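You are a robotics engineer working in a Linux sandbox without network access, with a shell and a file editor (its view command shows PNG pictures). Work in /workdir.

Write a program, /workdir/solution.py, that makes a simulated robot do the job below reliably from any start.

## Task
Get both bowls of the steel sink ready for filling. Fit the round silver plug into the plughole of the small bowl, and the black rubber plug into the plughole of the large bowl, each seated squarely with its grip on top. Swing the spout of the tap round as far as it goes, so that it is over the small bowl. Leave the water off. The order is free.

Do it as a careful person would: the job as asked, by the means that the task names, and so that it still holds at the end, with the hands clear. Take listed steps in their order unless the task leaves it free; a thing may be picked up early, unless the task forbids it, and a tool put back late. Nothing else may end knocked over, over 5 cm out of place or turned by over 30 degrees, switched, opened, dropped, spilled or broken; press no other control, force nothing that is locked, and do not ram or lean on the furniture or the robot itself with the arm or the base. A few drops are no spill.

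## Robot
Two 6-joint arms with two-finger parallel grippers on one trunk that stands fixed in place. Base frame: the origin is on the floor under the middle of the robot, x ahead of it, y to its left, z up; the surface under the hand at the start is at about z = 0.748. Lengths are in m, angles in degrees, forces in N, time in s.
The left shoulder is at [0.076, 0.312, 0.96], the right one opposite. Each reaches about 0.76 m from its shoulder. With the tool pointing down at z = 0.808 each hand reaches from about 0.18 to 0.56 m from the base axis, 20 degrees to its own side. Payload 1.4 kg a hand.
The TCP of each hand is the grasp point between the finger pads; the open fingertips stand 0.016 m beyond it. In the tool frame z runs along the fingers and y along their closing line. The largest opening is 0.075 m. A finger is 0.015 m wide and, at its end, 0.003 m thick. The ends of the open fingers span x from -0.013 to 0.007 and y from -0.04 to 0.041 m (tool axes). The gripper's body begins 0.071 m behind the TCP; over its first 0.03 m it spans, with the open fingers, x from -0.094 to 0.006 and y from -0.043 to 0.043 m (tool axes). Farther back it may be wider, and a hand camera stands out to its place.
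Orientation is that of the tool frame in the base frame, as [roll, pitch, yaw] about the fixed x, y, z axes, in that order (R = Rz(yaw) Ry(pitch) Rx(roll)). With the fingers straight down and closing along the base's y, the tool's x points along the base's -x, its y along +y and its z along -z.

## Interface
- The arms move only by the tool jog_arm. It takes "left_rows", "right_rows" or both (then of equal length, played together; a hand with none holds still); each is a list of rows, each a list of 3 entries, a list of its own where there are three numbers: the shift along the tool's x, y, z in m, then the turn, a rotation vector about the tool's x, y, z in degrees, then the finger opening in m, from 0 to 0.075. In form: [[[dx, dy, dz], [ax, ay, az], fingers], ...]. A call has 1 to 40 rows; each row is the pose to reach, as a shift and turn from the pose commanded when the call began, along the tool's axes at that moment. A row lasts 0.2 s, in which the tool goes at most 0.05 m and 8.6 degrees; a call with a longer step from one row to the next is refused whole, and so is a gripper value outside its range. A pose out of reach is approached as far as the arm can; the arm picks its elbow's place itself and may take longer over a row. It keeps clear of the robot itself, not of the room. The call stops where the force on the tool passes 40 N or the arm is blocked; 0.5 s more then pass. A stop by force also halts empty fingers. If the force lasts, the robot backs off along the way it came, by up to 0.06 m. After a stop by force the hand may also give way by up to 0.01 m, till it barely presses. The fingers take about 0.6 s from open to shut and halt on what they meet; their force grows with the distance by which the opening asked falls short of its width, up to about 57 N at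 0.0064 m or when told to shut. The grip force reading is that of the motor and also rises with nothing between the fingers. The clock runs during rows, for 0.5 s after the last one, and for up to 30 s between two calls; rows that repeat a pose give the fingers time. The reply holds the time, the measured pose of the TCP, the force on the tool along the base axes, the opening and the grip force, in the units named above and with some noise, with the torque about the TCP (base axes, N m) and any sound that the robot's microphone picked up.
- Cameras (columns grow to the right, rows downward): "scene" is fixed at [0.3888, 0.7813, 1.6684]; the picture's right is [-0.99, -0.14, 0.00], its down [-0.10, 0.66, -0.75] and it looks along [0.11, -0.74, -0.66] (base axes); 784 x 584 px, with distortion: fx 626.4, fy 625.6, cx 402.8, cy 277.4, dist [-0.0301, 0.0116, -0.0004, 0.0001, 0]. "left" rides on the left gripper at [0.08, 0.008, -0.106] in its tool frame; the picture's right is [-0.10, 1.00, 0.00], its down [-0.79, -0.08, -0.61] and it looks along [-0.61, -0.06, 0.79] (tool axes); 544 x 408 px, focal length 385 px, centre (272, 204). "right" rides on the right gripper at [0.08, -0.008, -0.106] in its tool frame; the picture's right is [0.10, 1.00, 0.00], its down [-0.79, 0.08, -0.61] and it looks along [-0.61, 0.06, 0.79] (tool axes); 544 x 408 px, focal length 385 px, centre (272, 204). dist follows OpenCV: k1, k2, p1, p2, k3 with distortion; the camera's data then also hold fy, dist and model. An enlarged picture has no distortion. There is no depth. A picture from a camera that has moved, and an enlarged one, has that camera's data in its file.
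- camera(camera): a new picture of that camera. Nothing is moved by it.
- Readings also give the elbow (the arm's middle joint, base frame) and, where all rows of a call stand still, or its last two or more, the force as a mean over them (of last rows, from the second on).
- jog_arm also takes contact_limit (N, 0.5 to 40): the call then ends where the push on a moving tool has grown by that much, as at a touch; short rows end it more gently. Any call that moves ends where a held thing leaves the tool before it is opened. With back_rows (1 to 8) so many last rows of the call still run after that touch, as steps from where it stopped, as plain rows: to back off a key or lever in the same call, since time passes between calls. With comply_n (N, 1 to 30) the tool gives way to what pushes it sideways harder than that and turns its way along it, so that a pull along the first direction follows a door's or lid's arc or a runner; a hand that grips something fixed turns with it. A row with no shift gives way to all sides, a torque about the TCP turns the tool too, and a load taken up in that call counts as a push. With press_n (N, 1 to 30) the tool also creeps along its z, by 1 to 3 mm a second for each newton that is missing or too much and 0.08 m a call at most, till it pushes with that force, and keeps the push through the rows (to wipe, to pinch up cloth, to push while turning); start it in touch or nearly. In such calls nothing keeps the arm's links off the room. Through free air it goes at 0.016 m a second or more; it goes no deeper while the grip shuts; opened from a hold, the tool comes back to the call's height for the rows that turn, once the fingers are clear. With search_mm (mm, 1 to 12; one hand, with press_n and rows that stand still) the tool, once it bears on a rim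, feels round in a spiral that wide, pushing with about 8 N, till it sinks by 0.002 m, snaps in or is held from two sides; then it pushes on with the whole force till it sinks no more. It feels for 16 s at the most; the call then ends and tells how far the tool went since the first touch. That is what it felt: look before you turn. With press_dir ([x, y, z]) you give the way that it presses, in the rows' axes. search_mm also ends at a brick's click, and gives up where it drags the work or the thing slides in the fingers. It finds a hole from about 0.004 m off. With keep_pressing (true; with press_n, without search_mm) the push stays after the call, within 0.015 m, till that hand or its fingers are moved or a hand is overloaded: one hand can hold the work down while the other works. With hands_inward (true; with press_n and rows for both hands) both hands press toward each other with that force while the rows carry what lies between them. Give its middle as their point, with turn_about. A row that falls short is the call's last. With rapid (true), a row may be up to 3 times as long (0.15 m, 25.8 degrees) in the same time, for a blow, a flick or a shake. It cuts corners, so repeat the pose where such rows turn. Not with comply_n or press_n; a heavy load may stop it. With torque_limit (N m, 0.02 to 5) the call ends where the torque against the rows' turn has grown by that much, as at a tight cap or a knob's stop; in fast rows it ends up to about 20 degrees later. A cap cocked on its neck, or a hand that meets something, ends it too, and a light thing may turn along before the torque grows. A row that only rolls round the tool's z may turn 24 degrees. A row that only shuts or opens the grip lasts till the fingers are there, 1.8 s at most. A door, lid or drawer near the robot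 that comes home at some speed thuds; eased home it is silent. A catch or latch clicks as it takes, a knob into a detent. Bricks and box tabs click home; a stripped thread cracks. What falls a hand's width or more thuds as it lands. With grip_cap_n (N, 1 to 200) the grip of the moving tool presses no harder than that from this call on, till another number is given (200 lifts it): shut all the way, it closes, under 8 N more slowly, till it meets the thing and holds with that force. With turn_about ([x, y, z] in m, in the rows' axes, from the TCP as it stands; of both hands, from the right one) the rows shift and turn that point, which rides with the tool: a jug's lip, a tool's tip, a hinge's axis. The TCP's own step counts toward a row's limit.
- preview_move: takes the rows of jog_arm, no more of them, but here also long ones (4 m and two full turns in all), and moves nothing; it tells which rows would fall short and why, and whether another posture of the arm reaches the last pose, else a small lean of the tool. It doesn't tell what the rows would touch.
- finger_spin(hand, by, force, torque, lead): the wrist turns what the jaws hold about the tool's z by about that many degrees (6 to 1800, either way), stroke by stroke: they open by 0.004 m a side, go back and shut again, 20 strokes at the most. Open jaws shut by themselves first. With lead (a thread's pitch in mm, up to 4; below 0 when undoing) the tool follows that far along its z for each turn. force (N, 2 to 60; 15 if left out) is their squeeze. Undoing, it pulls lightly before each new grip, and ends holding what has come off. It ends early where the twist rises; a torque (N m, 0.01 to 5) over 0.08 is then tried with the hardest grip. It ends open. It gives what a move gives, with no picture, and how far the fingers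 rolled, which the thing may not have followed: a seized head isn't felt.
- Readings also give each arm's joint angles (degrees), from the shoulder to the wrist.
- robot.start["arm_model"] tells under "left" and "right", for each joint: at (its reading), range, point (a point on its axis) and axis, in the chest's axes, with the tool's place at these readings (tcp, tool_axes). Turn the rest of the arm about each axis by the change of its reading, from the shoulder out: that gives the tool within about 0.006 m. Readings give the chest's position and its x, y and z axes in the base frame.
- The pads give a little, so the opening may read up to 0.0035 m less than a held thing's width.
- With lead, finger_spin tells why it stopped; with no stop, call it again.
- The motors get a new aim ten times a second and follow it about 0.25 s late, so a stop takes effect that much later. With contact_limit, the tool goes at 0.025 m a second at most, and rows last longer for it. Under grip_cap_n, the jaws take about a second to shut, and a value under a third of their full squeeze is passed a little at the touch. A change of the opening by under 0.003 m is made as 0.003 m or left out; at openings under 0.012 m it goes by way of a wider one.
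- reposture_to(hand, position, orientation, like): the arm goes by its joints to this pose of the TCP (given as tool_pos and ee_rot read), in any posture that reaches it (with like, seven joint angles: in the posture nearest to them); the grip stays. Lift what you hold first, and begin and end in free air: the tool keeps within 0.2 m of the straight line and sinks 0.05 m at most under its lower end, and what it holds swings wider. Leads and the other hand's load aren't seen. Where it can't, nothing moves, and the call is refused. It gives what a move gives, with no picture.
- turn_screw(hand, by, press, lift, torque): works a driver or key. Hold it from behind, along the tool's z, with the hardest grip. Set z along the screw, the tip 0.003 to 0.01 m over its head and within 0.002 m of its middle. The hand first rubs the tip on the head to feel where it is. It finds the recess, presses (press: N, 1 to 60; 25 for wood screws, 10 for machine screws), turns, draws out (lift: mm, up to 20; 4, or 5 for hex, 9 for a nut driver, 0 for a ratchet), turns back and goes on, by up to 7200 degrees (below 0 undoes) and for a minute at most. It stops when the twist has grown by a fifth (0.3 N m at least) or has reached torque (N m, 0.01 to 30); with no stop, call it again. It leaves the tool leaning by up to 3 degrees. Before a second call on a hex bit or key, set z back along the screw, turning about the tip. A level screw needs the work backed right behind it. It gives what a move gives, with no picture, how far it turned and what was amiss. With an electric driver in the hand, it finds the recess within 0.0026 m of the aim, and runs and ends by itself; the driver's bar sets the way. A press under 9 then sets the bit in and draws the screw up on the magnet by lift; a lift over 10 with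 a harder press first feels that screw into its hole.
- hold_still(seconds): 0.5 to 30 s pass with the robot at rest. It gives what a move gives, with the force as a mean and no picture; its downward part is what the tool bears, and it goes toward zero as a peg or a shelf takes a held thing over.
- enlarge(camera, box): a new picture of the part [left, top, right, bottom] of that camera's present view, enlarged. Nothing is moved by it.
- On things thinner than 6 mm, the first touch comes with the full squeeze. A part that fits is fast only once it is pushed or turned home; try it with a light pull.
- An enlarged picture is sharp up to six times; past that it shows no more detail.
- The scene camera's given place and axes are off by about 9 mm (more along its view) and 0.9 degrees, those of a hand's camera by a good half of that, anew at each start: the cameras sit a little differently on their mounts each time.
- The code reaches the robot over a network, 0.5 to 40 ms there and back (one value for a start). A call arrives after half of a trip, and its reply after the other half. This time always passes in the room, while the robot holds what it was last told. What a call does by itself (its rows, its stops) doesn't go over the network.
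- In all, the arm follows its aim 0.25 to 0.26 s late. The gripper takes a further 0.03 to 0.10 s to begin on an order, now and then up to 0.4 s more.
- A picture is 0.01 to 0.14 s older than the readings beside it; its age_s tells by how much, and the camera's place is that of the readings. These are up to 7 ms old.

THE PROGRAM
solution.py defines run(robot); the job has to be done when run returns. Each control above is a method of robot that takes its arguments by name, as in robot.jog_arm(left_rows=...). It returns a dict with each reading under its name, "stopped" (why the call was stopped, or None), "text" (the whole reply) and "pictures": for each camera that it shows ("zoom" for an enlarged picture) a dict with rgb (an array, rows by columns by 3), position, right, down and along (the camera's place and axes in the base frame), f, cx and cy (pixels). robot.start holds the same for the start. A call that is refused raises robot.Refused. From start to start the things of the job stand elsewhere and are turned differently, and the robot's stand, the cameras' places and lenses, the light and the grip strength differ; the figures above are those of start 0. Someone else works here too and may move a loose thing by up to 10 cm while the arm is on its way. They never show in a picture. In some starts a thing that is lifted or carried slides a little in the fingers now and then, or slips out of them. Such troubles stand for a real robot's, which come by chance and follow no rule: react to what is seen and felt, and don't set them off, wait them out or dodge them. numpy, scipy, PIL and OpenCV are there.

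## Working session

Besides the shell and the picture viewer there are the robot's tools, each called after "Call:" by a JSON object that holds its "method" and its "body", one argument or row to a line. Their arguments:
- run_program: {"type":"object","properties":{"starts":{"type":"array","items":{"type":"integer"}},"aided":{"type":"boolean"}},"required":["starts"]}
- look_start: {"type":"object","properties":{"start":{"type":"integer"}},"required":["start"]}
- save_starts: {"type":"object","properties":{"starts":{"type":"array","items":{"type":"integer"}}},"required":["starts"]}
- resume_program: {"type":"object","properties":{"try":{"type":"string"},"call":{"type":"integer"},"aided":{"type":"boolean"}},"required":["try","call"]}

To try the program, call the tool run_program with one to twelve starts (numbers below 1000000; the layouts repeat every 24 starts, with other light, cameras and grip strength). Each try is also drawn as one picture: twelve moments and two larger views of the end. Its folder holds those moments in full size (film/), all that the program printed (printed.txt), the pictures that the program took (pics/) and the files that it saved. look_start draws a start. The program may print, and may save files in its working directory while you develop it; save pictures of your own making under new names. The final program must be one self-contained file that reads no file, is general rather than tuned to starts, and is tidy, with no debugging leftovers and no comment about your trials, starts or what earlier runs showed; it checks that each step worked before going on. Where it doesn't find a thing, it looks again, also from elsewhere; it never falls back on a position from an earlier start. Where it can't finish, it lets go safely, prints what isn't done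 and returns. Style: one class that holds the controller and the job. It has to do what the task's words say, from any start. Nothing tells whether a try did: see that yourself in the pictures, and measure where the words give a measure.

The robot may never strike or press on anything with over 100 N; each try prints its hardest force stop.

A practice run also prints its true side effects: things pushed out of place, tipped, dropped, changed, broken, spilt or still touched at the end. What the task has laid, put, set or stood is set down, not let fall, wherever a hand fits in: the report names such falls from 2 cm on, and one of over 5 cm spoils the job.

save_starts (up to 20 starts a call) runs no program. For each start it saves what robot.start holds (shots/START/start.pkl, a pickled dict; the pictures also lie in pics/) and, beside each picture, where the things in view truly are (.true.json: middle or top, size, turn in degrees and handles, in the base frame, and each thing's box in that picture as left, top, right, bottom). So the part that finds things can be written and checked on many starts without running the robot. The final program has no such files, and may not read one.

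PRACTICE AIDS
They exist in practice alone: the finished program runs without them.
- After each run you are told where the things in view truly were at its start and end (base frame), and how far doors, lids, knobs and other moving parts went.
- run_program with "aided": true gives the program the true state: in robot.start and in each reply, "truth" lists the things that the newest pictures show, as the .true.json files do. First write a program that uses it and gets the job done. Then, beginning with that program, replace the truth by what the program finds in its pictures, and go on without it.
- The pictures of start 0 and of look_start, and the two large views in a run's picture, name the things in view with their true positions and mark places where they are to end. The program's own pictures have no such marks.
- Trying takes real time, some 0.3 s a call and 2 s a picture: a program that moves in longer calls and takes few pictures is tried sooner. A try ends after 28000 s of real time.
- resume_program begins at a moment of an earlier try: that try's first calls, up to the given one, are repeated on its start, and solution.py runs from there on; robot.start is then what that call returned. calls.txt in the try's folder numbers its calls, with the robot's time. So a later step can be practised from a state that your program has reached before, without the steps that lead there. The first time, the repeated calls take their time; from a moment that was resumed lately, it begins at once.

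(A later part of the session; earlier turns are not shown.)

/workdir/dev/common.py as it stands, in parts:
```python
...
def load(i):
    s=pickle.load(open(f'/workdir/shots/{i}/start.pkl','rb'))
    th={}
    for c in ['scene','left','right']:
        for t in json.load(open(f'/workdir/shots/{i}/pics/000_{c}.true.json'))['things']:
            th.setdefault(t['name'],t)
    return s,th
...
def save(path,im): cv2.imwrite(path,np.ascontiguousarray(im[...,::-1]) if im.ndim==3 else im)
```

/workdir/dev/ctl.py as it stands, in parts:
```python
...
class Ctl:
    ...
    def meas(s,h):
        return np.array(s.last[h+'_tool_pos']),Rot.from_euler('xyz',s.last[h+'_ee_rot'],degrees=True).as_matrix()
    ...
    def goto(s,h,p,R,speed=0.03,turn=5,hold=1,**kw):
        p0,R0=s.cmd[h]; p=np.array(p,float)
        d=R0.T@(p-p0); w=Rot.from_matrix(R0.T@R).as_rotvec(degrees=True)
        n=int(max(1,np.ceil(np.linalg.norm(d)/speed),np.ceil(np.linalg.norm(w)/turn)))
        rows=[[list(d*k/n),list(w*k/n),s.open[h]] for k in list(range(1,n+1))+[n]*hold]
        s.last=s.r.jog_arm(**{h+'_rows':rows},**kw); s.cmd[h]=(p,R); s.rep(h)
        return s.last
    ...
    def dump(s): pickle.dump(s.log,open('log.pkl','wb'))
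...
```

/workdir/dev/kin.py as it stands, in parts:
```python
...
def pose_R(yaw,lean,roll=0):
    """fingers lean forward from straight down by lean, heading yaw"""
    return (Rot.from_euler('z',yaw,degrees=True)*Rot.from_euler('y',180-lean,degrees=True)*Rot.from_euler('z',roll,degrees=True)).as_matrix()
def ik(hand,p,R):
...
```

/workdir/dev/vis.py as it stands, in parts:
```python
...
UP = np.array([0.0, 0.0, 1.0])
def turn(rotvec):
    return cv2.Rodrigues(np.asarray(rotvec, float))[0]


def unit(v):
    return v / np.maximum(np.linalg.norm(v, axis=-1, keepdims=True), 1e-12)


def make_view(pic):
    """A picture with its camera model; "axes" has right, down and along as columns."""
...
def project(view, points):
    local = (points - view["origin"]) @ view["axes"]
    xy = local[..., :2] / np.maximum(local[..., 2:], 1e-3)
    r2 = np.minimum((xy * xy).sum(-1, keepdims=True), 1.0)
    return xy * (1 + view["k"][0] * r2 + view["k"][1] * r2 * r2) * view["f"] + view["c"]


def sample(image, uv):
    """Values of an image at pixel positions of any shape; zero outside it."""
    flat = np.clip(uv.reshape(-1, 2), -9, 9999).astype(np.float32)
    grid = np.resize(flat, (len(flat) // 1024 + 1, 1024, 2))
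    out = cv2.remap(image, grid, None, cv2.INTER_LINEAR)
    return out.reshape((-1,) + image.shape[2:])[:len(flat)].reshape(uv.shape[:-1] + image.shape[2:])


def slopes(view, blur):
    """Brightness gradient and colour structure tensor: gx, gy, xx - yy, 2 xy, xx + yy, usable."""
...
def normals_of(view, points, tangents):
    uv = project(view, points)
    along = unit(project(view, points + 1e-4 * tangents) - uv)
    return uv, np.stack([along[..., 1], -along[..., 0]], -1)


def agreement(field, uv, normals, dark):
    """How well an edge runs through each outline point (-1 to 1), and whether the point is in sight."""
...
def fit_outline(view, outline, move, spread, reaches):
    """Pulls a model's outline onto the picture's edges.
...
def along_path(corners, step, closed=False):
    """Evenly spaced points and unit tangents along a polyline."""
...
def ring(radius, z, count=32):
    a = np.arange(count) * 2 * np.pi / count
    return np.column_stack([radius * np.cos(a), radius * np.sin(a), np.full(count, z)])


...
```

View /tmp/t.png

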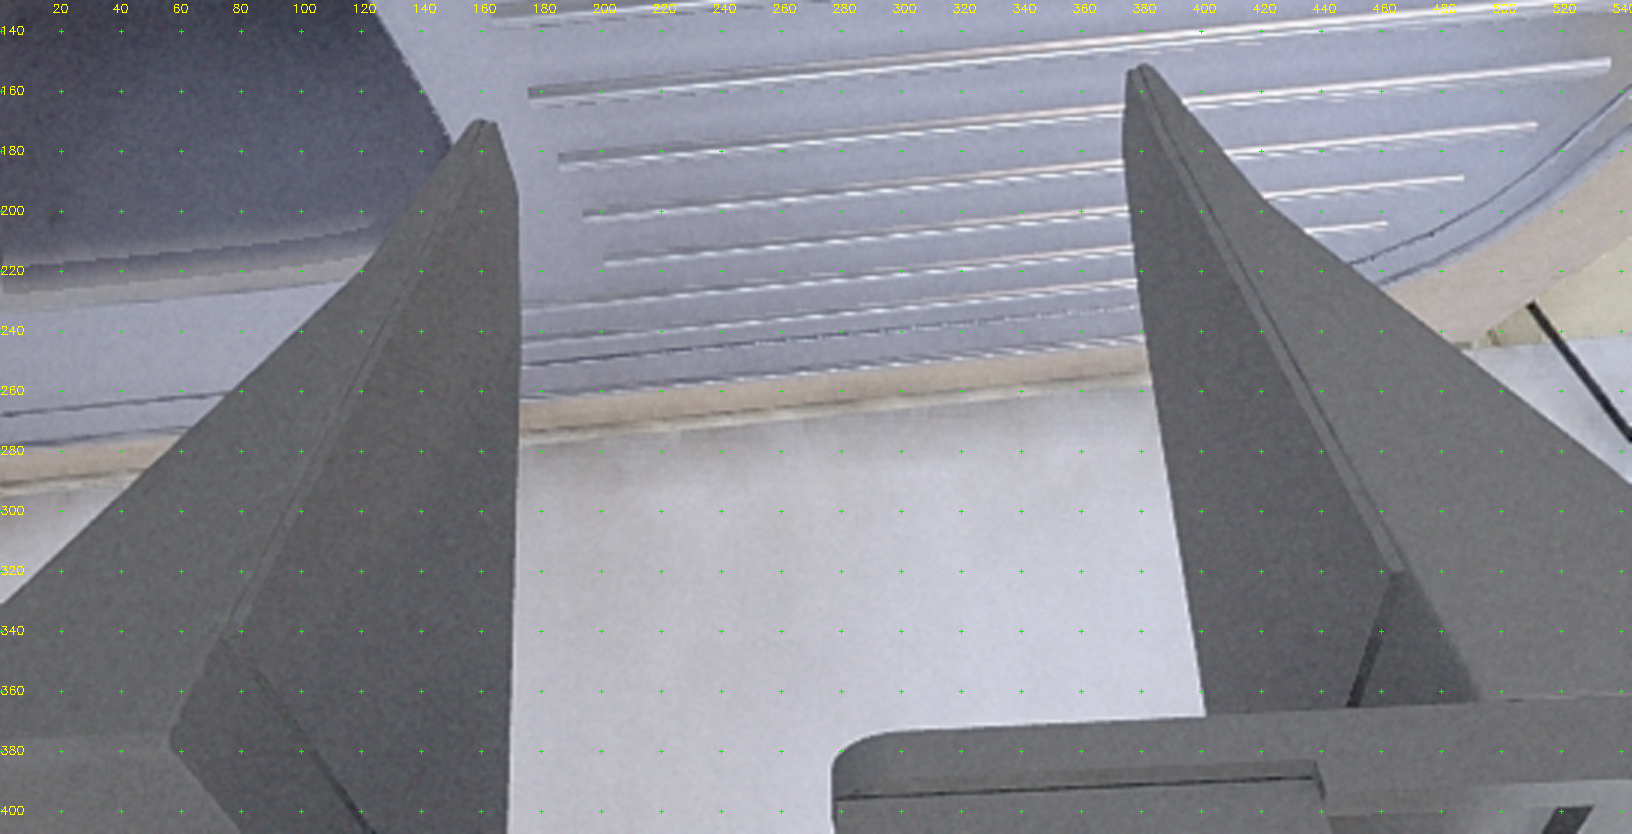

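View /tmp/u.png

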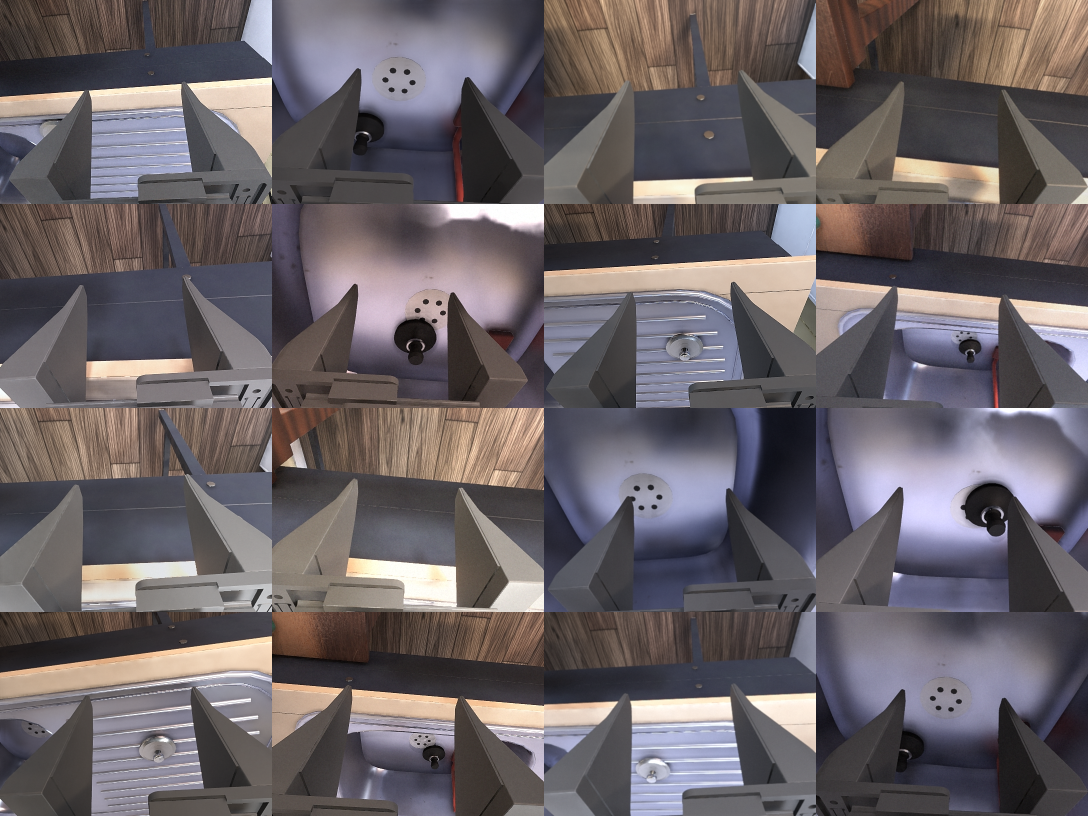

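```bash
cd /workdir/dev; cat > fing.py <<'E'
from sinkfit import *
from scipy.optimize import least_squares
def toolview(pic,read,h):
    v=make_view(pic); R=Rotation.from_euler('xyz',read[h+'_ee_rot'],degrees=True).as_matrix()
    v['origin']=R.T@(v['origin']-read[h+'_tool_pos']); v['axes']=R.T@v['axes']; return v
V=[]
for h in ['left','right']:
    vs=[toolview(load(i)[0]['pictures'][h],load(i)[0],h) for i in range(24)]
    print(h,np.mean([v['origin'] for v in vs],0).round(4),np.std([v['origin'] for v in vs],0).round(4),np.mean([v['axes'] for v in vs],0).T.round(4),np.std([v['axes'] for v in vs],0).max().round(4),[v['f'][0] for v in vs][:8])
    V+=vs
L=pickle.load(open('../runs/005_start0/log.pkl','rb'))
v=toolview(L[3]['pic'],L[3]['read'],'left')
def bp(uv,ax,val):
    r=v['axes']@np.r_[(np.array(uv)-v['c'])/v['f'],1]; return v['origin']+r*(val-v['origin'][ax])/r[ax]
v['origin']=v['origin']+v['axes'][:,2]*0.001
A=np.array([bp((40,293),0,.006),bp((119,219),0,.006),bp((158,170),0,.006),bp((164,171),1,-.0375),bp((172,195),1,-.0375),bp((173,245),1,-.0375),bp((170,350),1,-.0375)])
print(A.round(4))
F=A*[1,-1,1]
F[:,1]=np.abs(F[:,1])
def model(F,step=None):
    cnt=[14,12,2,6,10,14]; P=[];T=[]
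    for sgn in (-1,1):
        G=F*[1,sgn,1]
        for k,n in enumerate(cnt):
            a=(np.arange(n)+.5)/n; P.append(G[k]+a[:,None]*(G[k+1]-G[k])); T.append(np.tile(unit(G[k+1]-G[k])*-sgn,(n,1)))
    return np.vstack(P),np.vstack(T)
def fit(v,F):
    P,T=model(F); c=v['origin']
    g=np.stack(np.meshgrid(np.arange(-.014,.0141,.001),np.arange(-.014,.0141,.001),np.arange(-.016,.0161,.002),indexing='ij'),-1).reshape(-1,3)@v['axes'].T
    uv,n=normals_of(v,g[:,None]+P,T); m,seen=agreement(slopes(v,2.0),uv,n,False); b=g[m.sum(1).argmax()]
    mv=lambda x,p:(p+b)@turn(x[3:]).T+x[:3]
    x,q,seen=fit_outline(v,lambda x:(P,T,np.zeros(len(P),bool)),mv,np.array([.005]*3+[.008]*3),[3,3,2,2,1.5,1,1])
    return b,x,q,mv
for it in range(4):
    rows=[];rhs=[];offs=[];qs=[]
    for v in V:
        b,x,q,mv=fit(v,F); qs.append(q)
        if q<.55: continue
        offs.append(np.r_[mv(x,np.zeros(3)),x[3:]])
        P,T=model(F); uv,n=normals_of(v,mv(x,P),mv(x,P+T)-mv(x,P)); st=np.linspace(-3,3,25)
        s=sample(np.ascontiguousarray(slopes(v,.8)[...,4]),uv[:,None]+st[:,None]*n[:,None]); k=s.argmax(1); ok=(k>0)&(k<24)&(s.max(1)>.03**2)
        J=np.stack([((project(v,mv(x,model(F+1e-5*e.reshape(-1,3))[0]))-uv)*n).sum(1)/1e-5 for e in np.eye(21)],1)
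        Jc=np.stack([((project(v,mv(x+1e-5*e,P))-uv)*n).sum(1)/1e-5 for e in np.eye(6)],1)
        w=ok/(1+st[k]**2)**.5; J*=w[:,None]; Jc*=w[:,None]; r=st[k]*w
        Q=np.eye(len(r))-Jc@np.linalg.solve(Jc.T@Jc+np.diag([1/.005**2]*3+[1/.008**2]*3),Jc.T)
        rows.append(J.T@Q@J); rhs.append(J.T@Q@r)
    pri=np.full((7,3),.002); pri[3,1]=pri[4,1]=1e-6
    d=np.linalg.solve(sum(rows)+np.diag(pri.ravel()**-2),sum(rhs)); F=F+d.reshape(-1,3)
    offs=np.array(offs); m=offs.mean(0); F[:,[0,2]]+=m[[0,2]]
    print(len(offs),np.round(np.sort(qs)[[0,1,2,5,10,24]],2),(m*1000).round(1),(offs.std(0)*1000).round(1),(np.abs(offs).max(0)*1000).round(1))
print(F.round(4).tolist())
E
time python fing.py
```

```text
left [ 0.0794  0.0078 -0.1056] [0.0004 0.0004 0.0004] [[-9.750e-02  9.952e-01  1.000e-04]
 [-7.871e-01 -7.710e-02 -6.120e-01]
 [-6.090e-01 -5.970e-02  7.909e-01]] 0.001 [np.float64(384.6), np.float64(384.6), np.float64(384.6), np.float64(384.6), np.float64(384.6), np.float64(384.6), np.float64(384.6), np.float64(384.6)]
right [ 0.0795 -0.008  -0.1068] [0.0006 0.0006 0.0003] [[ 0.0974  0.9952 -0.    ]
 [-0.787   0.077  -0.6121]
 [-0.6092  0.0596  0.7908]] 0.0011 [np.float64(384.6), np.float64(384.6), np.float64(384.6), np.float64(384.6), np.float64(384.6), np.float64(384.6), np.float64(384.6), np.float64(384.6)]
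[[ 0.006  -0.0594 -0.0405]
 [ 0.006  -0.0475 -0.0121]
 [ 0.006  -0.0416  0.0154]
 [ 0.0084 -0.0375  0.0103]
 [-0.0024 -0.0375  0.0107]
 [-0.015  -0.0375 -0.0031]
 [-0.035  -0.0375 -0.033 ]]
48 [0.8  0.81 0.82 0.84 0.85 0.88] [-3.9  0.7  4.3  1.2  1.8 -0.9] [4.9 2.5 4.9 4.8 1.7 3.2] [14.4  5.5 14.2 11.   4.3  7.5]
48 [0.88 0.88 0.88 0.89 0.9  0.92] [ 0.1  0.7 -0.   1.4  1.6 -0.9] [4.9 2.5 5.  4.3 2.6 2.7] [10.4  5.5 11.5 12.5  6.6  6.1]
48 [0.87 0.87 0.88 0.89 0.9  0.93] [ 0.1  0.7 -0.1  1.3  0.9 -1. ] [4.8 2.5 5.  3.9 2.8 2.7] [10.2  5.5 11.6 12.1  6.   6.7]
48 [0.87 0.88 0.88 0.89 0.9  0.93] [ 0.1  0.7 -0.1  1.3  0.5 -1. ] [4.8 2.5 5.  3.7 2.8 2.7] [10.2  5.5 11.6 11.8  5.9  6.7]
[[0.0048, 0.0568, -0.0376], [0.0049, 0.0453, -0.0106], [0.0051, 0.0403, 0.0164], [0.0047, 0.0375, 0.0156], [-0.0056, 0.0375, 0.0157], [-0.0188, 0.0376, 0.0016], [-0.044, 0.0395, -0.0251]]
real	1m22.148s
user	1m15.698s
sys	0m7.705s
```

```bash
cd /workdir/dev; cat > plugm.py <<'E'
from sinkfit import *
def lathe_outline(view, parts, place, step=0.002):
    hulls=[]
    for dark,prof in parts:
        part=np.vstack([ring(r,z,48) for r,z in prof])
        uv=project(view,place(part)).astype(np.float32); order=cv2.convexHull(uv,returnPoints=False)[:,0]
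        hulls.append((part[order],uv[order],dark,order))
    P=[];T=[];D=[];I=[]
    for i,(corners,_,dark,order) in enumerate(hulls):
        p,t=along_path(corners,step,True); uv=project(view,place(p)); keep=np.ones(len(p),bool)
        for j,(_,other,od,_) in enumerate(hulls):
            if j>i or (j<i and dark):
                side,rel=np.roll(other,-1,0)-other,uv[:,None]-other
                keep&=(side[:,0]*rel[...,1]-side[:,1]*rel[...,0]).min(1)<0
        P.append(p[keep]);T.append(t[keep]);D.append(np.full(keep.sum(),dark))
    return np.vstack(P),np.vstack(T),np.concatenate(D)
SIL=[(False,[(.0335,0),(.034,.0035),(.006,.008)]),(False,[(.005,.008),(.005,.018)]),(False,[(.006,.018),(.0098,.021),(.0098,.025),(.007,.027)])]
BLK=[(True,[(.033,0),(.0352,.012),(.012,.022)]),(False,[(.0135,.022),(.0155,.024),(.0135,.026)]),(True,[(.008,.026),(.011,.048),(.009,.056)])]
def fitplug(v,parts,g0,R0=np.eye(3),rng=.02):
    P,T,D=lathe_outline(v,parts,lambda p:p+g0)
    g=g0+np.stack(np.meshgrid(np.arange(-rng,rng,.0015),np.arange(-rng,rng,.0015),np.arange(-.012,.0121,.003),indexing='ij'),-1).reshape(-1,3)
    uv,n=normals_of(v,g[:,None]+P,T); px=v['f'][0]*.001/np.linalg.norm(g0-v['origin']); m,seen=agreement(slopes(v,px),uv,n,D); b=g[m.sum(1).argmax()]
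    mv=lambda x,p:p@turn([x[3],x[4],0]).T+b+x[:3]
    x,q,seen=fit_outline(v,lambda x:lathe_outline(v,parts,lambda p:mv(x,p),.0015),mv,np.array([.01]*3+[.06]*2),np.array([2.5,2.5,2,2,1.5,1.5,1,1,.7,.7,.5])*px)
    return x,q,mv
if __name__=='__main__':
  L5=pickle.load(open('../runs/005_start0/log.pkl','rb')); L4=pickle.load(open('../runs/004_start0/log.pkl','rb'))
  Pp=np.array([.491,.348,.906]); B=np.array([.712,-.34,.748])
  sets={'s':(SIL,[(L5[5],Pp),(L5[7],Pp),(L4[4],Pp),(L4[3],Pp)]),'b':(BLK,[(L5[17],B),(L5[12],B),(L4[18],B),(L5[22],B)])}
  ims=[]
  for name,(parts,views) in sets.items():
    vs=[(make_view(e['pic']),g) for e,g in views]
    shape=[len(p) for d,p in parts]; prm=np.array([rz for d,p in parts for rz in p])
    def mk(prm):
        k=np.cumsum([0]+shape); return [(parts[i][0],prm[k[i]:k[i+1]]) for i in range(len(parts))]
    for it in range(5):
        H=0;G=0
        for v,g in vs:
            x,q,mv=fitplug(v,mk(prm),g); P,T,D=lathe_outline(v,mk(prm),lambda p:mv(x,p),.0008)
            px=v['f'][0]*.001/np.linalg.norm(g-v['origin'])
            uv,n=normals_of(v,mv(x,P),mv(x,P+T)-mv(x,P)); st=np.linspace(-1.3,1.3,25)*px
            at=uv[:,None]+st[:,None]*n[:,None]; m,_=agreement(slopes(v,.8),at,n[:,None],D[:,None])
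            s=sample(np.ascontiguousarray(slopes(v,.8)[...,4]),at)*np.maximum(m,0); k=s.argmax(1); ok=(k>0)&(k<24)&(s.max(1)>.02**2)
            rz=np.stack([np.hypot(P[:,0],P[:,1]),P[:,2]],1); d=np.linalg.norm(rz[:,None]-prm,axis=2)+1e-5; W=1/d**1; W[d>np.sort(d,1)[:,1:2]]=0; W/=W.sum(1,keepdims=True)
            er=unit(P*[1,1,0]); dr=((project(v,mv(x,P+1e-5*er))-uv)*n).sum(1)/1e-5; dz=((project(v,mv(x,P+1e-5*UP))-uv)*n).sum(1)/1e-5
            J=np.stack([W*dr[:,None],W*dz[:,None]],-1).reshape(len(P),-1)
            Jc=np.stack([((project(v,mv(x+1e-5*e,P))-uv)*n).sum(1)/1e-5 for e in np.eye(5)],1)
            w=ok/(1+(st[k]/px*2)**2)**.5/px; J*=w[:,None]; Jc*=w[:,None]; r=st[k]*w
            Q=np.eye(len(r))-Jc@np.linalg.solve(Jc.T@Jc+np.diag([1e4]*3+[1/.05**2]*2),Jc.T); H=H+J.T@Q@J; G=G+J.T@Q@r
            if it==4:
                print(name,((mv(x,np.zeros(3))-g)*1000).round(1),np.degrees(x[3:]).round(1),round(q,2))
                c=project(v,mv(x,np.array([0,0,.012 if name=='s' else .026]))); z=5.5/px; M=np.array([[z,0,240-z*c[0]],[0,z,240-z*c[1]]])
                im=cv2.warpAffine((255*(v['rgb']/255)**.7).astype(np.uint8),M,(480,480),flags=cv2.INTER_CUBIC)
                for u in uv[::2]: cv2.circle(im,tuple((M@np.r_[u,1]).round().astype(int)),1,(0,255,0),-1)
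                ims.append(im)
        pri=np.full(prm.shape,.001); pri[0,1]=pri[1,0]=pri[-1,1]=1e-6
        prm=prm+np.linalg.solve(H+np.diag(pri.ravel()**-2),G).reshape(-1,2)
    print(prm.round(4).tolist())
  save('/tmp/t.png',np.vstack([np.hstack(ims[:4]),np.hstack(ims[4:])]))
E
time python plugm.py
```

```text
s [-1.8 -2.7 -7.7] [-3.5  2.9] 0.71
s [-1.4 -5.8 -2.6] [-2.7  3.5] 0.68
s [-3.7 -6.3 -4.4] [-3.2  2.4] 0.76
s [-5.1 -7.7 -5.6] [-3.2  2.6] 0.76
[[0.0334, 0.0], [0.034, 0.0048], [0.0051, 0.0079], [0.006, 0.0085], [0.0042, 0.0174], [0.0047, 0.017], [0.0098, 0.0196], [0.0088, 0.0252], [0.0065, 0.027]]
b [  1.8   2.5 -11. ] [-0.6  1.4] 0.87
b [ -1.3  -1.4 -12.2] [-0.8  1.8] 0.88
b [ 3.6 -6.4 -8.7] [-1.6  1.5] 0.84
b [  2.7   1.7 -11.5] [-0.6  1.3] 0.88
[[0.0339, 0.0], [0.0352, 0.011], [0.012, 0.022], [0.0129, 0.0246], [0.0154, 0.0259], [0.0132, 0.0265], [0.0073, 0.0261], [0.0117, 0.0501], [0.0098, 0.056]]
real	0m10.741s
user	0m14.447s
sys	0m0.877s
```

View /tmp/t.png

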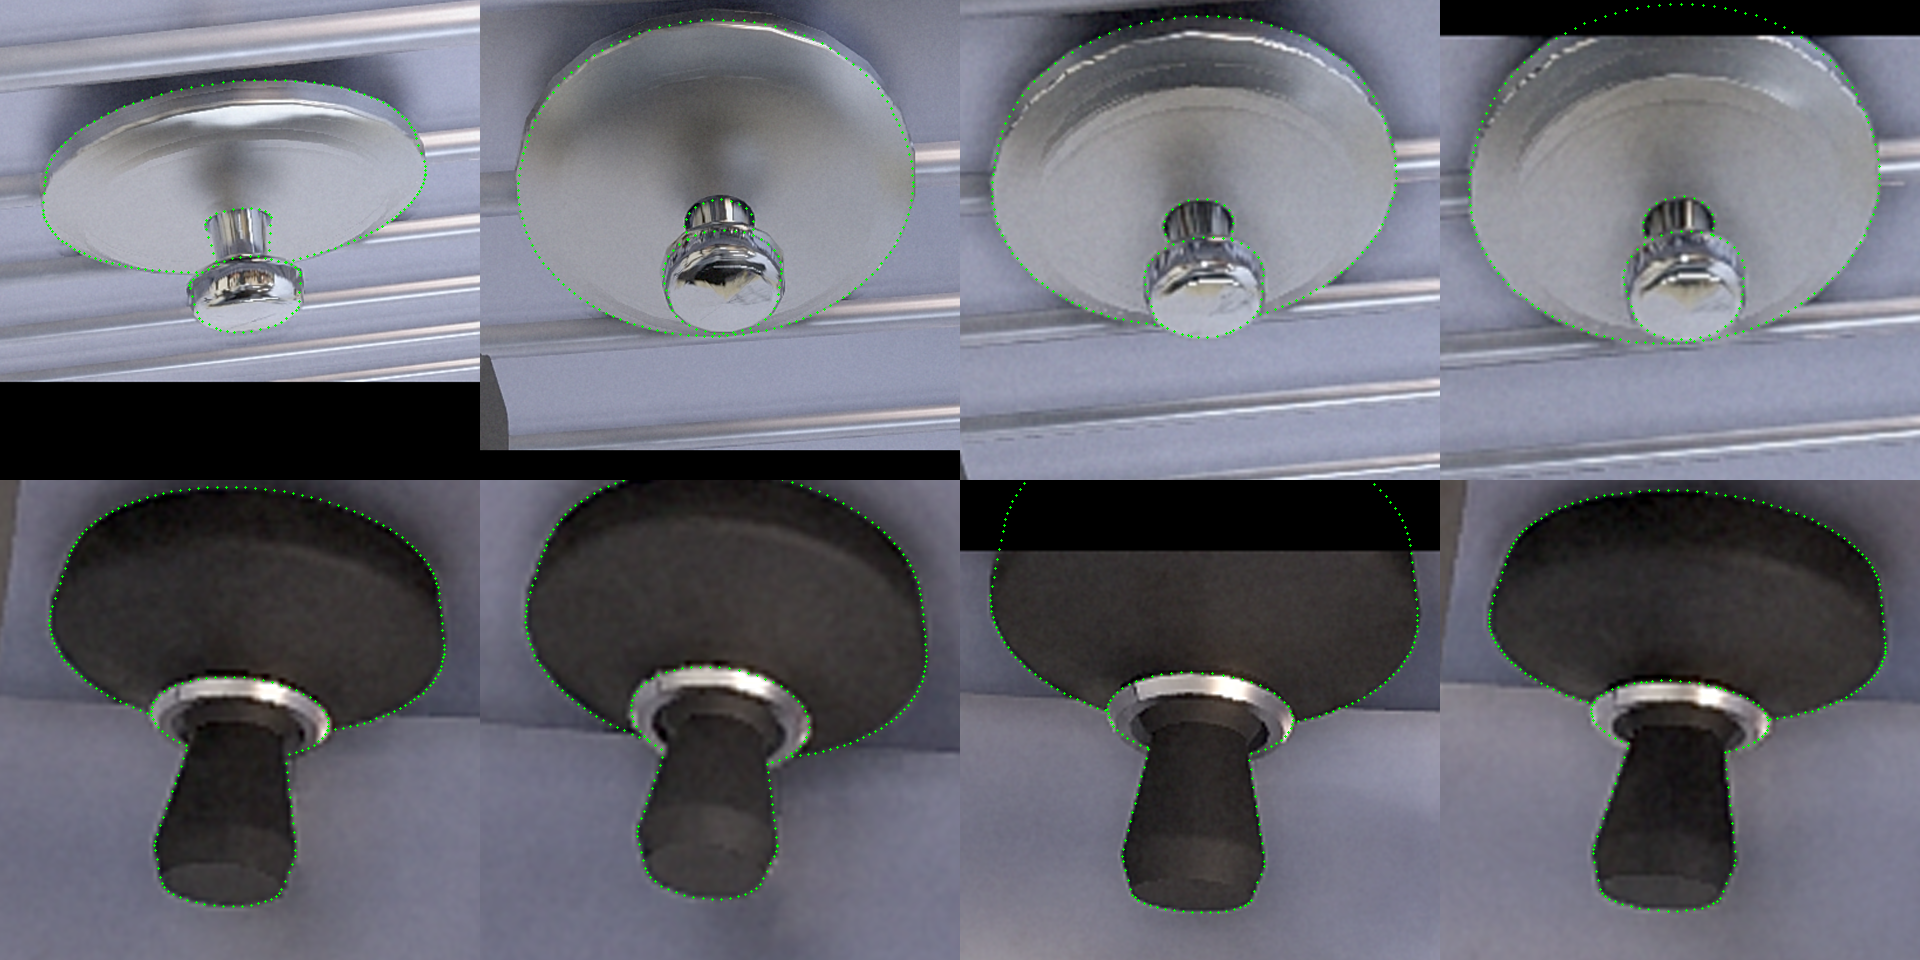

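```bash
cd /workdir/dev; cat >> kin.py <<'E'
def fk(hand,q):
    q1,q2,q4,q5,q6,q7=np.radians(q)
    base=np.array([0.06,0.3 if hand=='left' else -0.3,0.96])
    er=np.array([np.cos(q1),np.sin(q1),0]); et=np.array([-er[1],er[0],0]); ez=np.array([0,0,1.])
    d=lambda a:np.sin(a)*er+np.cos(a)*ez
    s=q2+q4+q5
    W=base+0.02*er+0.264*d(q2)+0.2522*d(q2+q4-np.radians(13.77))+0.074*d(s)
    z=np.cos(q6-np.pi/2)*d(s)+np.sin(q6-np.pi/2)*et
    x0=d(s+np.pi/2); y0=np.cross(z,x0); x=np.cos(q7)*x0+np.sin(q7)*y0
    R=np.column_stack([x,np.cross(z,x),z])
    return W-R@np.array([-0.044,0,-0.1666]),R
E
sed -i 's/^if __name__==.__main__.:/if 0:/' kin.py
python -c "
from kin import *
p=np.array([.5382+.0011,.1087-.0024,1.0016+.0127]); R=pose_R(-22,25); q,d,_,_=ik('left',p,R); print(q,d,fk('left',q)[0]-p,np.abs(fk('left',q)[1]-R).max())
print(ik('left',np.array([.5382,.1087,1.0016]),R)[:2])
"
cd /workdir; cat > solution.py <<'E'
import sys, os, pickle
sys.path.insert(0,'/workdir/dev')
import numpy as np
from ctl import *
def run(robot):
    c=Ctl(robot); T=c.truth
    H=np.array(T['large bowl plughole']['top']); h='right'
    p,R=c.meas(h)
    c.goto(h,[p[0]+0.02,p[1],max(p[2],1.03)],pose_R(0,25))
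    c.goto(h,[.52,H[1],.99],pose_R(0,25))
    c.goto(h,[.57,H[1],.89],pose_R(0,25))
    c.rep=lambda *a:None
    q0=ik(h,*c.cmd[h])[0]; out=[]
    def step(dq):
        c.goto(h,*fk(h,q0+dq),hold=1)
        qm=ik(h,*c.meas(h))[0]; out.append((dq,qm-q0,c.last[h+'_ft_force']))
        print(np.round(dq,1),(qm-q0).round(2),c.last[h+'_ft_force'],c.last['stopped'] or '')
    for j in [1,2]:
        for a in [.5,1,1.5,2,3,2.5,2,1.5,1,.5,0,-1,-2,-1,0,3,-2,0]:
            step(np.eye(6)[j]*a)
    for a in [.5,1,2,3,2.5,2,1.5,1,0,-1,-2,-1,0,3,-2,0]:
        step(np.array([1,0,0,1,1,1.])*a)
    pickle.dump(out,open('fr.pkl','wb'))
E
```

```text
[-2.20054857e+01  5.62326319e+01  1.37700000e+01  8.49973682e+01
  9.00023184e+01 -4.97172142e-03] 0.5234638526251274 [-0.00559854  0.00226258 -0.00403741] 4.440892098500626e-16
(array([-21.79109166,  53.314007  ,  21.906293  ,  79.77984588,
        89.91171168,   0.1893354 ]), np.float64(0.5149000514611225))
```

Call:
{"method": "run_program", "body": {
  "starts": [0,15,22],
  "aided": true
}}

```text
start 0: the program ran to its end; ended at 55 s after 55 calls; force stops 0; side effects: mixer spout was not taken as far as it goes; picture: runs/006_start0/film.png
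truly, at the start (base frame, m): plug middle [0.491, 0.348, 0.919], turned -136.0 degrees; small bowl plughole top [0.555, 0.1, 0.748], turned -90.0 degrees; large bowl plug middle [0.712, -0.34, 0.776], turned -140.0 degrees; large bowl plughole top [0.585, -0.305, 0.748], turned -90.0 degrees; tap spout middle [0.664, -0.143, 1.017], turned to 50.0 degrees (shut 0.0, open 115.0); pot scraper middle [0.683, -0.184, 0.815], turned -90.0 degrees; mixer tap lever middle [0.787, -0.094, 1.009], turned to -0.0 degrees (shut 0.0, open 28.0); dish liquid bottle middle [0.28, -0.655, 0.852], turned -100.0 degrees
truly, at the end (base frame, m): plug middle [0.491, 0.348, 0.919], turned -136.0 degrees; small bowl plughole top [0.555, 0.1, 0.748], turned -90.0 degrees; large bowl plug middle [0.712, -0.34, 0.776], turned -140.0 degrees; large bowl plughole top [0.585, -0.305, 0.748], turned -90.0 degrees; tap spout middle [0.664, -0.143, 1.017], turned to 50.0 degrees (shut 0.0, open 115.0); pot scraper middle [0.683, -0.184, 0.815], turned -90.0 degrees; mixer tap lever middle [0.787, -0.094, 1.009], turned to -0.0 degrees (shut 0.0, open 28.0)
truly, parts that move: tap spout turns from 0 (shut) to 115 (open) degrees: 50 at the start, 50 to 50 on the way, 50 at the end; mixer tap lever turns from 0 (shut) to 28 (open) degrees: -0 at the start, -0 to -0 on the way, -0 at the end
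02 -0.5   0.07  0.04] [1.8, 0.8, 1.6] 
[0. 0. 2. 0. 0. 0.] [ 0.03 -0.69  2.56 -0.57  0.08  0.02] [0.5, 0.1, 1.2] 
[0. 0. 3. 0. 0. 0.] [ 0.07 -0.74  3.23 -0.49  0.06  0.05] [1.5, -0.5, 1.0] 
[0.  0.  2.5 0.  0.  0. ] [ 0.04 -0.74  3.23 -0.49  0.06  0.03] [-2.5, -0.3, -0.5] 
[0. 0. 2. 0. 0. 0.] [ 0.01 -0.55  2.68 -0.23  0.04  0.09] [-3.0, -0.2, 0.0] 
[0.  0.  1.5 0.  0.  0. ] [-0.02 -0.55  2.42 -0.17  0.05  0.06] [-2.4, -0.2, -0.4] 
[0. 0. 1. 0. 0. 0.] [ 0.01 -0.54  1.54 -0.11  0.09  0.  ] [0.3, 0.4, 0.2] 
[0.  0.  0.5 0.  0.  0. ] [ 0.03 -0.54  1.42 -0.28  0.08  0.03] [-1.6, -1.0, 0.1] 
[0. 0. 0. 0. 0. 0.] [ 0.02 -0.46  0.71 -0.15  0.09  0.02] [-4.7, 0.6, -1.3] 
[-0. -0. -1. -0. -0. -0.] [ 0.01 -0.42 -0.51 -0.07  0.1   0.02] [1.4, -0.3, 0.4] 
[-0. -0. -2. -0. -0. -0.] [-0.04 -0.32 -1.35  0.17  0.09  0.06] [-3.4, 0.1, -1.3] 
[-0. -0. -1. -0. -0. -0.] [ 0.06 -0.39 -0.89 -0.12  0.09  0.06] [-2.2, -0.7, 0.8] 
[0. 0. 0. 0. 0. 0.] [ 0.02 -0.32  0.22 -0.29  0.09  0.02] [-4.9, -0.3, -0.5] 
[0. 0. 3. 0. 0. 0.] [-0.05 -0.46  2.57 -0.11  0.16  0.04] [-0.4, 0.9, 0.7] 
[-0. -0. -2. -0. -0. -0.] [ 0.12 -0.45 -0.97 -0.37 -0.04  0.12] [-3.9, -0.3, -1.6] 
[0. 0. 0. 0. 0. 0.] [ 0.01 -0.48  0.56 -0.68  0.    0.01] [-2.4, 1.0, -0.4] 
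[0.5 0.  0.  0.5 0.5 0.5] [ 0.2  -0.44  0.45  0.09  0.49  0.46] [-1.7, -0.9, -0.3] 
[1. 0. 0. 1. 1. 1.] [ 0.92 -0.44  0.44  0.88  0.68  0.92] [2.5, -0.1, 0.2] 
[2. 0. 0. 2. 2. 2.] [ 1.97 -0.38  0.45  1.59  1.5   1.8 ] [-0.1, -0.8, -0.6] 
[3. 0. 0. 3. 3. 3.] [ 2.92 -0.34  0.35  2.65  2.69  2.88] [-4.1, -0.4, -0.9] 
[2.5 0.  0.  2.5 2.5 2.5] [ 2.66 -0.4   0.51  2.48  2.63  2.54] [-2.8, 0.5, -0.7] 
[2. 0. 0. 2. 2. 2.] [ 2.18 -0.37  0.38  2.11  2.22  2.28] [-4.0, 0.4, -0.5] 
[1.5 0.  0.  1.5 1.5 1.5] [ 1.71 -0.31  0.16  1.81  1.87  1.66] [-3.0, 0.3, -0.2] 
[1. 0. 0. 1. 1. 1.] [ 1.16 -0.44  0.42  1.    1.29  1.33] [0.8, 0.6, 1.2] 
[0. 0. 0. 0. 0. 0.] [ 0.16 -0.49  0.59 -0.3   0.29  0.24] [2.4, 1.2, 0.6] 
[-1. -0. -0. -1. -1. -1.] [-0.79 -0.42  0.52 -0.82 -0.81 -0.8 ] [-1.6, 0.9, -0.9] 
[-2. -0. -0. -2. -2. -2.] [-1.98 -0.39  0.47 -1.95 -1.44 -1.85] [-1.9, 0.8, -0.5] 
[-1. -0. -0. -1. -1. -1.] [-1.27 -0.34  0.34 -1.44 -1.12 -1.13] [1.6, -0.2, 0.0] 
[0. 0. 0. 0. 0. 0.] [-0.17 -0.45  0.54 -0.89 -0.22 -0.15] [0.9, -0.8, 0.2] 
[3. 0. 0. 3. 3. 3.] [ 3.01 -0.42  0.45  2.23  2.82  2.77] [2.4, -0.3, 0.8] 
[-2. -0. -0. -2. -2. -2.] [-2.06 -0.37  0.68 -2.38 -1.49 -1.74] [2.7, 0.3, 2.4] 
[0. 0. 0. 0. 0. 0.] [-0.27 -0.36  0.59 -0.74 -0.03 -0.33] [-0.9, 0.4, -0.2]

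start 15: the program ran to its end; ended at 55 s after 55 calls; force stops 0; side effects: mixer spout was not taken as far as it goes; picture: runs/006_start15/film.png
truly, at the start (base frame, m): plug middle [0.512, 0.318, 0.919], turned 82.0 degrees; small bowl plughole top [0.555, 0.1, 0.748], turned -90.0 degrees; large bowl plug middle [0.651, -0.392, 0.776], turned -28.0 degrees; large bowl plughole top [0.585, -0.305, 0.748], turned -90.0 degrees; tap spout middle [0.664, -0.143, 1.017], turned to 50.0 degrees (shut 0.0, open 115.0); pot scraper middle [0.683, -0.184, 0.815], turned -90.0 degrees; mixer tap lever middle [0.787, -0.094, 1.009], turned to -0.0 degrees (shut 0.0, open 28.0); dish liquid bottle middle [0.28, -0.655, 0.852], turned -100.0 degrees
truly, at the end (base frame, m): plug middle [0.512, 0.318, 0.919], turned 82.0 degrees; small bowl plughole top [0.555, 0.1, 0.748], turned -90.0 degrees; large bowl plug middle [0.651, -0.392, 0.776], turned -28.0 degrees; large bowl plughole top [0.585, -0.305, 0.748], turned -90.0 degrees; tap spout middle [0.664, -0.143, 1.017], turned to 50.0 degrees (shut 0.0, open 115.0); pot scraper middle [0.683, -0.184, 0.815], turned -90.0 degrees; mixer tap lever middle [0.787, -0.094, 1.009], turned to -0.0 degrees (shut 0.0, open 28.0)
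truly, parts that move: tap spout turns from 0 (shut) to 115 (open) degrees: 50 at the start, 50 to 50 on the way, 50 at the end; mixer tap lever turns from 0 (shut) to 28 (open) degrees: -0 at the start, -0 to -0 on the way, -0 at the end
1.09  0.05 -0.05  0.09] [-2.4, 0.3, 1.7] 
[0. 0. 2. 0. 0. 0.] [ 0.1  -0.32  1.45  0.27 -0.09  0.18] [-2.8, -0.3, 0.2] 
[0. 0. 3. 0. 0. 0.] [ 0.11 -0.34  2.3   0.24 -0.1   0.18] [1.5, 0.2, 0.7] 
[0.  0.  2.5 0.  0.  0. ] [ 0.11 -0.34  2.3   0.24 -0.1   0.18] [-1.7, 0.1, 0.6] 
[0. 0. 2. 0. 0. 0.] [ 0.05 -0.42  2.3   0.12 -0.08  0.13] [-5.7, 0.0, -1.1] 
[0.  0.  1.5 0.  0.  0. ] [ 0.13 -0.37  1.84  0.03 -0.11  0.21] [-4.4, 0.3, -0.6] 
[0. 0. 1. 0. 0. 0.] [ 0.12 -0.25  1.21  0.13 -0.06  0.1 ] [-4.9, -0.1, -1.0] 
[0.  0.  0.5 0.  0.  0. ] [ 0.13 -0.25  0.8   0.04 -0.06  0.12] [-4.3, 0.3, -0.9] 
[0. 0. 0. 0. 0. 0.] [ 0.08 -0.23  0.41  0.12 -0.08  0.16] [-3.8, 0.2, -1.3] 
[-0. -0. -1. -0. -0. -0.] [ 0.07 -0.16 -0.81  0.27 -0.07  0.15] [-3.6, 0.6, -0.6] 
[-0. -0. -2. -0. -0. -0.] [ 0.24 -0.27 -1.64  0.11 -0.15  0.14] [3.2, 0.1, 0.6] 
[-0. -0. -1. -0. -0. -0.] [ 0.15 -0.25 -0.17 -0.69 -0.16  0.14] [-6.1, 0.0, -1.1] 
[0. 0. 0. 0. 0. 0.] [ 0.23 -0.3   0.05 -0.45 -0.15  0.12] [2.0, -0.1, 1.0] 
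[0. 0. 3. 0. 0. 0.] [ 0.19 -0.25  2.81 -0.26 -0.09  0.16] [2.3, 0.4, 0.7] 
[-0. -0. -2. -0. -0. -0.] [ 0.24 -0.28 -1.15 -0.37 -0.19  0.22] [-3.7, 0.0, -1.3] 
[0. 0. 0. 0. 0. 0.] [ 0.03 -0.33  0.05 -0.42 -0.05  0.12] [2.4, -0.4, 1.4] 
[0.5 0.  0.  0.5 0.5 0.5] [ 0.34 -0.34  0.49 -0.25  0.06  0.3 ] [1.7, -0.9, 1.3] 
[1. 0. 0. 1. 1. 1.] [ 0.95 -0.25  0.38  0.37  0.67  0.5 ] [-4.4, 0.0, 0.1] 
[2. 0. 0. 2. 2. 2.] [ 1.69 -0.23  0.17  1.63  1.69  1.36] [-5.6, -0.9, -1.6] 
[3. 0. 0. 3. 3. 3.] [ 2.74 -0.25  0.2   2.24  2.76  2.43] [-1.5, -0.4, -0.6] 
[2.5 0.  0.  2.5 2.5 2.5] [ 2.53 -0.22  0.    2.31  2.66  2.42] [1.7, 0.8, 1.0] 
[2. 0. 0. 2. 2. 2.] [ 2.28 -0.28  0.04  1.97  2.28  2.09] [-0.4, -0.1, 0.5] 
[1.5 0.  0.  1.5 1.5 1.5] [ 1.56 -0.37  0.15  1.58  1.98  1.61] [7.1, 0.6, 2.5] 
[1. 0. 0. 1. 1. 1.] [ 1.18 -0.25 -0.01  1.64  1.25  1.44] [-4.9, -0.6, -1.8] 
[0. 0. 0. 0. 0. 0.] [ 0.17 -0.18 -0.32  0.9   0.5   0.42] [-3.1, 0.4, 0.0] 
[-1. -0. -0. -1. -1. -1.] [-0.82 -0.22 -0.63 -0.47 -0.53 -0.91] [-5.0, 0.6, 0.7] 
[-2. -0. -0. -2. -2. -2.] [-1.82 -0.32 -0.12 -1.84 -1.61 -1.88] [2.7, 0.1, 1.8] 
[-1. -0. -0. -1. -1. -1.] [-1.34 -0.22 -0.24 -1.09 -1.39 -1.2 ] [-2.8, -0.8, -0.1] 
[0. 0. 0. 0. 0. 0.] [-0.13 -0.2  -0.3  -0.   -0.4  -0.21] [-4.0, -0.3, -1.1] 
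[3. 0. 0. 3. 3. 3.] [ 2.95  0.28 -1.28  3.58  2.69  2.63] [-5.7, -0.1, -1.0] 
[-2. -0. -0. -2. -2. -2.] [-1.71  0.18 -0.73 -1.23 -1.91 -1.52] [0.1, 0.2, 1.0] 
[0. 0. 0. 0. 0. 0.] [-0.09  0.2  -0.6   0.1  -0.22 -0.17] [-5.9, -0.8, -0.6]

start 22: the program ran to its end; ended at 54 s after 55 calls; force stops 0; side effects: mixer spout was not taken as far as it goes; picture: runs/006_start22/film.png
truly, at the start (base frame, m): plug middle [0.51, 0.467, 0.919], turned 37.0 degrees; small bowl plughole top [0.605, 0.1, 0.748], turned -90.0 degrees; large bowl plug middle [0.669, -0.328, 0.776], turned -112.0 degrees; large bowl plughole top [0.635, -0.305, 0.748], turned -90.0 degrees; tap spout middle [0.714, -0.143, 1.017], turned to 50.0 degrees (shut 0.0, open 115.0); dish liquid bottle middle [0.33, -0.655, 0.852], turned -100.0 degrees; garden spray bottle middle [0.146, -0.666, 0.918], turned -105.0 degrees; pot scraper middle [0.733, -0.184, 0.815], turned -90.0 degrees
truly, at the end (base frame, m): plug middle [0.51, 0.467, 0.919], turned 37.0 degrees; small bowl plughole top [0.605, 0.1, 0.748], turned -90.0 degrees; large bowl plug middle [0.669, -0.328, 0.776], turned -112.0 degrees; large bowl plughole top [0.635, -0.305, 0.748], turned -90.0 degrees; tap spout middle [0.714, -0.143, 1.017], turned to 50.0 degrees (shut 0.0, open 115.0); pot scraper middle [0.733, -0.184, 0.815], turned -90.0 degrees; mixer tap lever middle [0.837, -0.094, 1.009], turned to -0.0 degrees (shut 0.0, open 28.0); dish liquid bottle middle [0.33, -0.655, 0.852], turned -100.0 degrees
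truly, parts that move: tap spout turns from 0 (shut) to 115 (open) degrees: 50 at the start, 50 to 50 on the way, 50 at the end; mixer tap lever turns from 0 (shut) to 28 (open) degrees: -0 at the start, -0 to -0 on the way, -0 at the end
 1.85 -0.14  0.01  0.17] [-7.9, 0.2, -1.4] 
[0. 0. 2. 0. 0. 0.] [ 0.19 -0.74  2.05 -0.11 -0.09  0.17] [-1.4, -0.1, 1.7] 
[0. 0. 3. 0. 0. 0.] [ 0.17 -0.73  2.92  0.01 -0.09  0.15] [-1.7, -0.5, 0.5] 
[0.  0.  2.5 0.  0.  0. ] [ 0.14 -0.61  2.75 -0.25 -0.07  0.12] [5.8, -0.7, 0.8] 
[0. 0. 2. 0. 0. 0.] [ 0.21 -0.53  2.47 -0.03 -0.06  0.09] [-9.0, 0.1, -1.0] 
[0.  0.  1.5 0.  0.  0. ] [ 0.2  -0.33  1.71  0.13  0.01  0.18] [-6.7, 0.0, -0.9] 
[0. 0. 1. 0. 0. 0.] [ 0.1  -0.39  1.51 -0.02 -0.05  0.09] [-5.0, 0.7, -0.3] 
[0.  0.  0.5 0.  0.  0. ] [ 0.14 -0.33  0.95 -0.22 -0.06  0.13] [-1.3, 1.1, 1.1] 
[0. 0. 0. 0. 0. 0.] [ 0.04 -0.28  0.36  0.02  0.14  0.13] [-3.0, -0.1, 0.5] 
[-0. -0. -1. -0. -0. -0.] [ 0.1  -0.17 -0.71  0.37  0.06  0.09] [-3.4, 0.6, -0.3] 
[-0. -0. -2. -0. -0. -0.] [ 0.11 -0.23 -1.15 -0.11  0.06  0.11] [-4.4, 1.0, -1.2] 
[-0. -0. -1. -0. -0. -0.] [ 0.14 -0.2  -1.17 -0.03 -0.05  0.14] [2.2, 0.2, 1.8] 
[0. 0. 0. 0. 0. 0.] [ 0.05 -0.14 -0.09 -0.27  0.08  0.05] [-5.2, 1.4, -1.0] 
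[0. 0. 3. 0. 0. 0.] [ 0.02 -0.2   2.95 -0.36  0.07  0.01] [2.2, 0.9, 0.9] 
[-0. -0. -2. -0. -0. -0.] [ 0.05 -0.19 -0.88 -0.32  0.09  0.05] [-6.1, 0.1, -1.8] 
[0. 0. 0. 0. 0. 0.] [ 0.09 -0.18  0.56 -0.38 -0.14  0.08] [0.1, 0.2, -0.3] 
[0.5 0.  0.  0.5 0.5 0.5] [ 0.41 -0.25  0.73 -0.38  0.13  0.37] [2.2, -1.0, 0.3] 
[1. 0. 0. 1. 1. 1.] [ 0.73 -0.21  0.8   0.01  0.89  0.66] [1.7, -0.7, 0.1] 
[2. 0. 0. 2. 2. 2.] [ 1.98 -0.22  0.39  1.99  1.55  1.72] [-4.0, -0.5, -1.7] 
[3. 0. 0. 3. 3. 3.] [ 2.9  -0.25  0.65  2.49  2.52  2.59] [2.4, -0.6, 0.0] 
[2.5 0.  0.  2.5 2.5 2.5] [ 2.58 -0.24  0.66  2.27  2.56  2.48] [-3.3, 0.0, -0.5] 
[2. 0. 0. 2. 2. 2.] [ 2.24 -0.24  0.68  1.58  1.97  2.14] [3.5, 0.5, 1.2] 
[1.5 0.  0.  1.5 1.5 1.5] [ 1.86 -0.19  0.6   1.44  1.47  1.89] [0.5, -0.8, -0.4] 
[1. 0. 0. 1. 1. 1.] [ 1.28 -0.2   0.49  1.39  1.18  1.17] [-4.5, 0.4, -1.1] 
[0. 0. 0. 0. 0. 0.] [ 0.22 -0.23  0.6  -0.07  0.22  0.38] [-2.0, -0.1, -0.5] 
[-1. -0. -0. -1. -1. -1.] [-0.81 -0.24  0.45 -0.62 -0.59 -0.64] [-0.4, 1.0, -1.0] 
[-2. -0. -0. -2. -2. -2.] [-1.87 -0.24  0.3  -2.24 -1.68 -1.74] [5.2, 1.2, 1.1] 
[-1. -0. -0. -1. -1. -1.] [-1.17 -0.12  0.61 -1.55 -1.29 -1.23] [0.1, 0.2, 0.0] 
[0. 0. 0. 0. 0. 0.] [-0.15 -0.21  0.8  -0.8  -0.32 -0.59] [0.6, -0.4, -1.2] 
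[3. 0. 0. 3. 3. 3.] [ 2.92 -0.17  0.55  2.81  2.66  2.52] [-4.4, -0.2, -0.8] 
[-2. -0. -0. -2. -2. -2.] [-1.71 -0.14  0.55 -2.39 -1.76 -1.61] [-4.6, 0.2, 0.1] 
[0. 0. 0. 0. 0. 0.] [ 0.02 -0.18  0.24 -0.26 -0.31  0.02] [-1.6, 0.2, 0.1]
```

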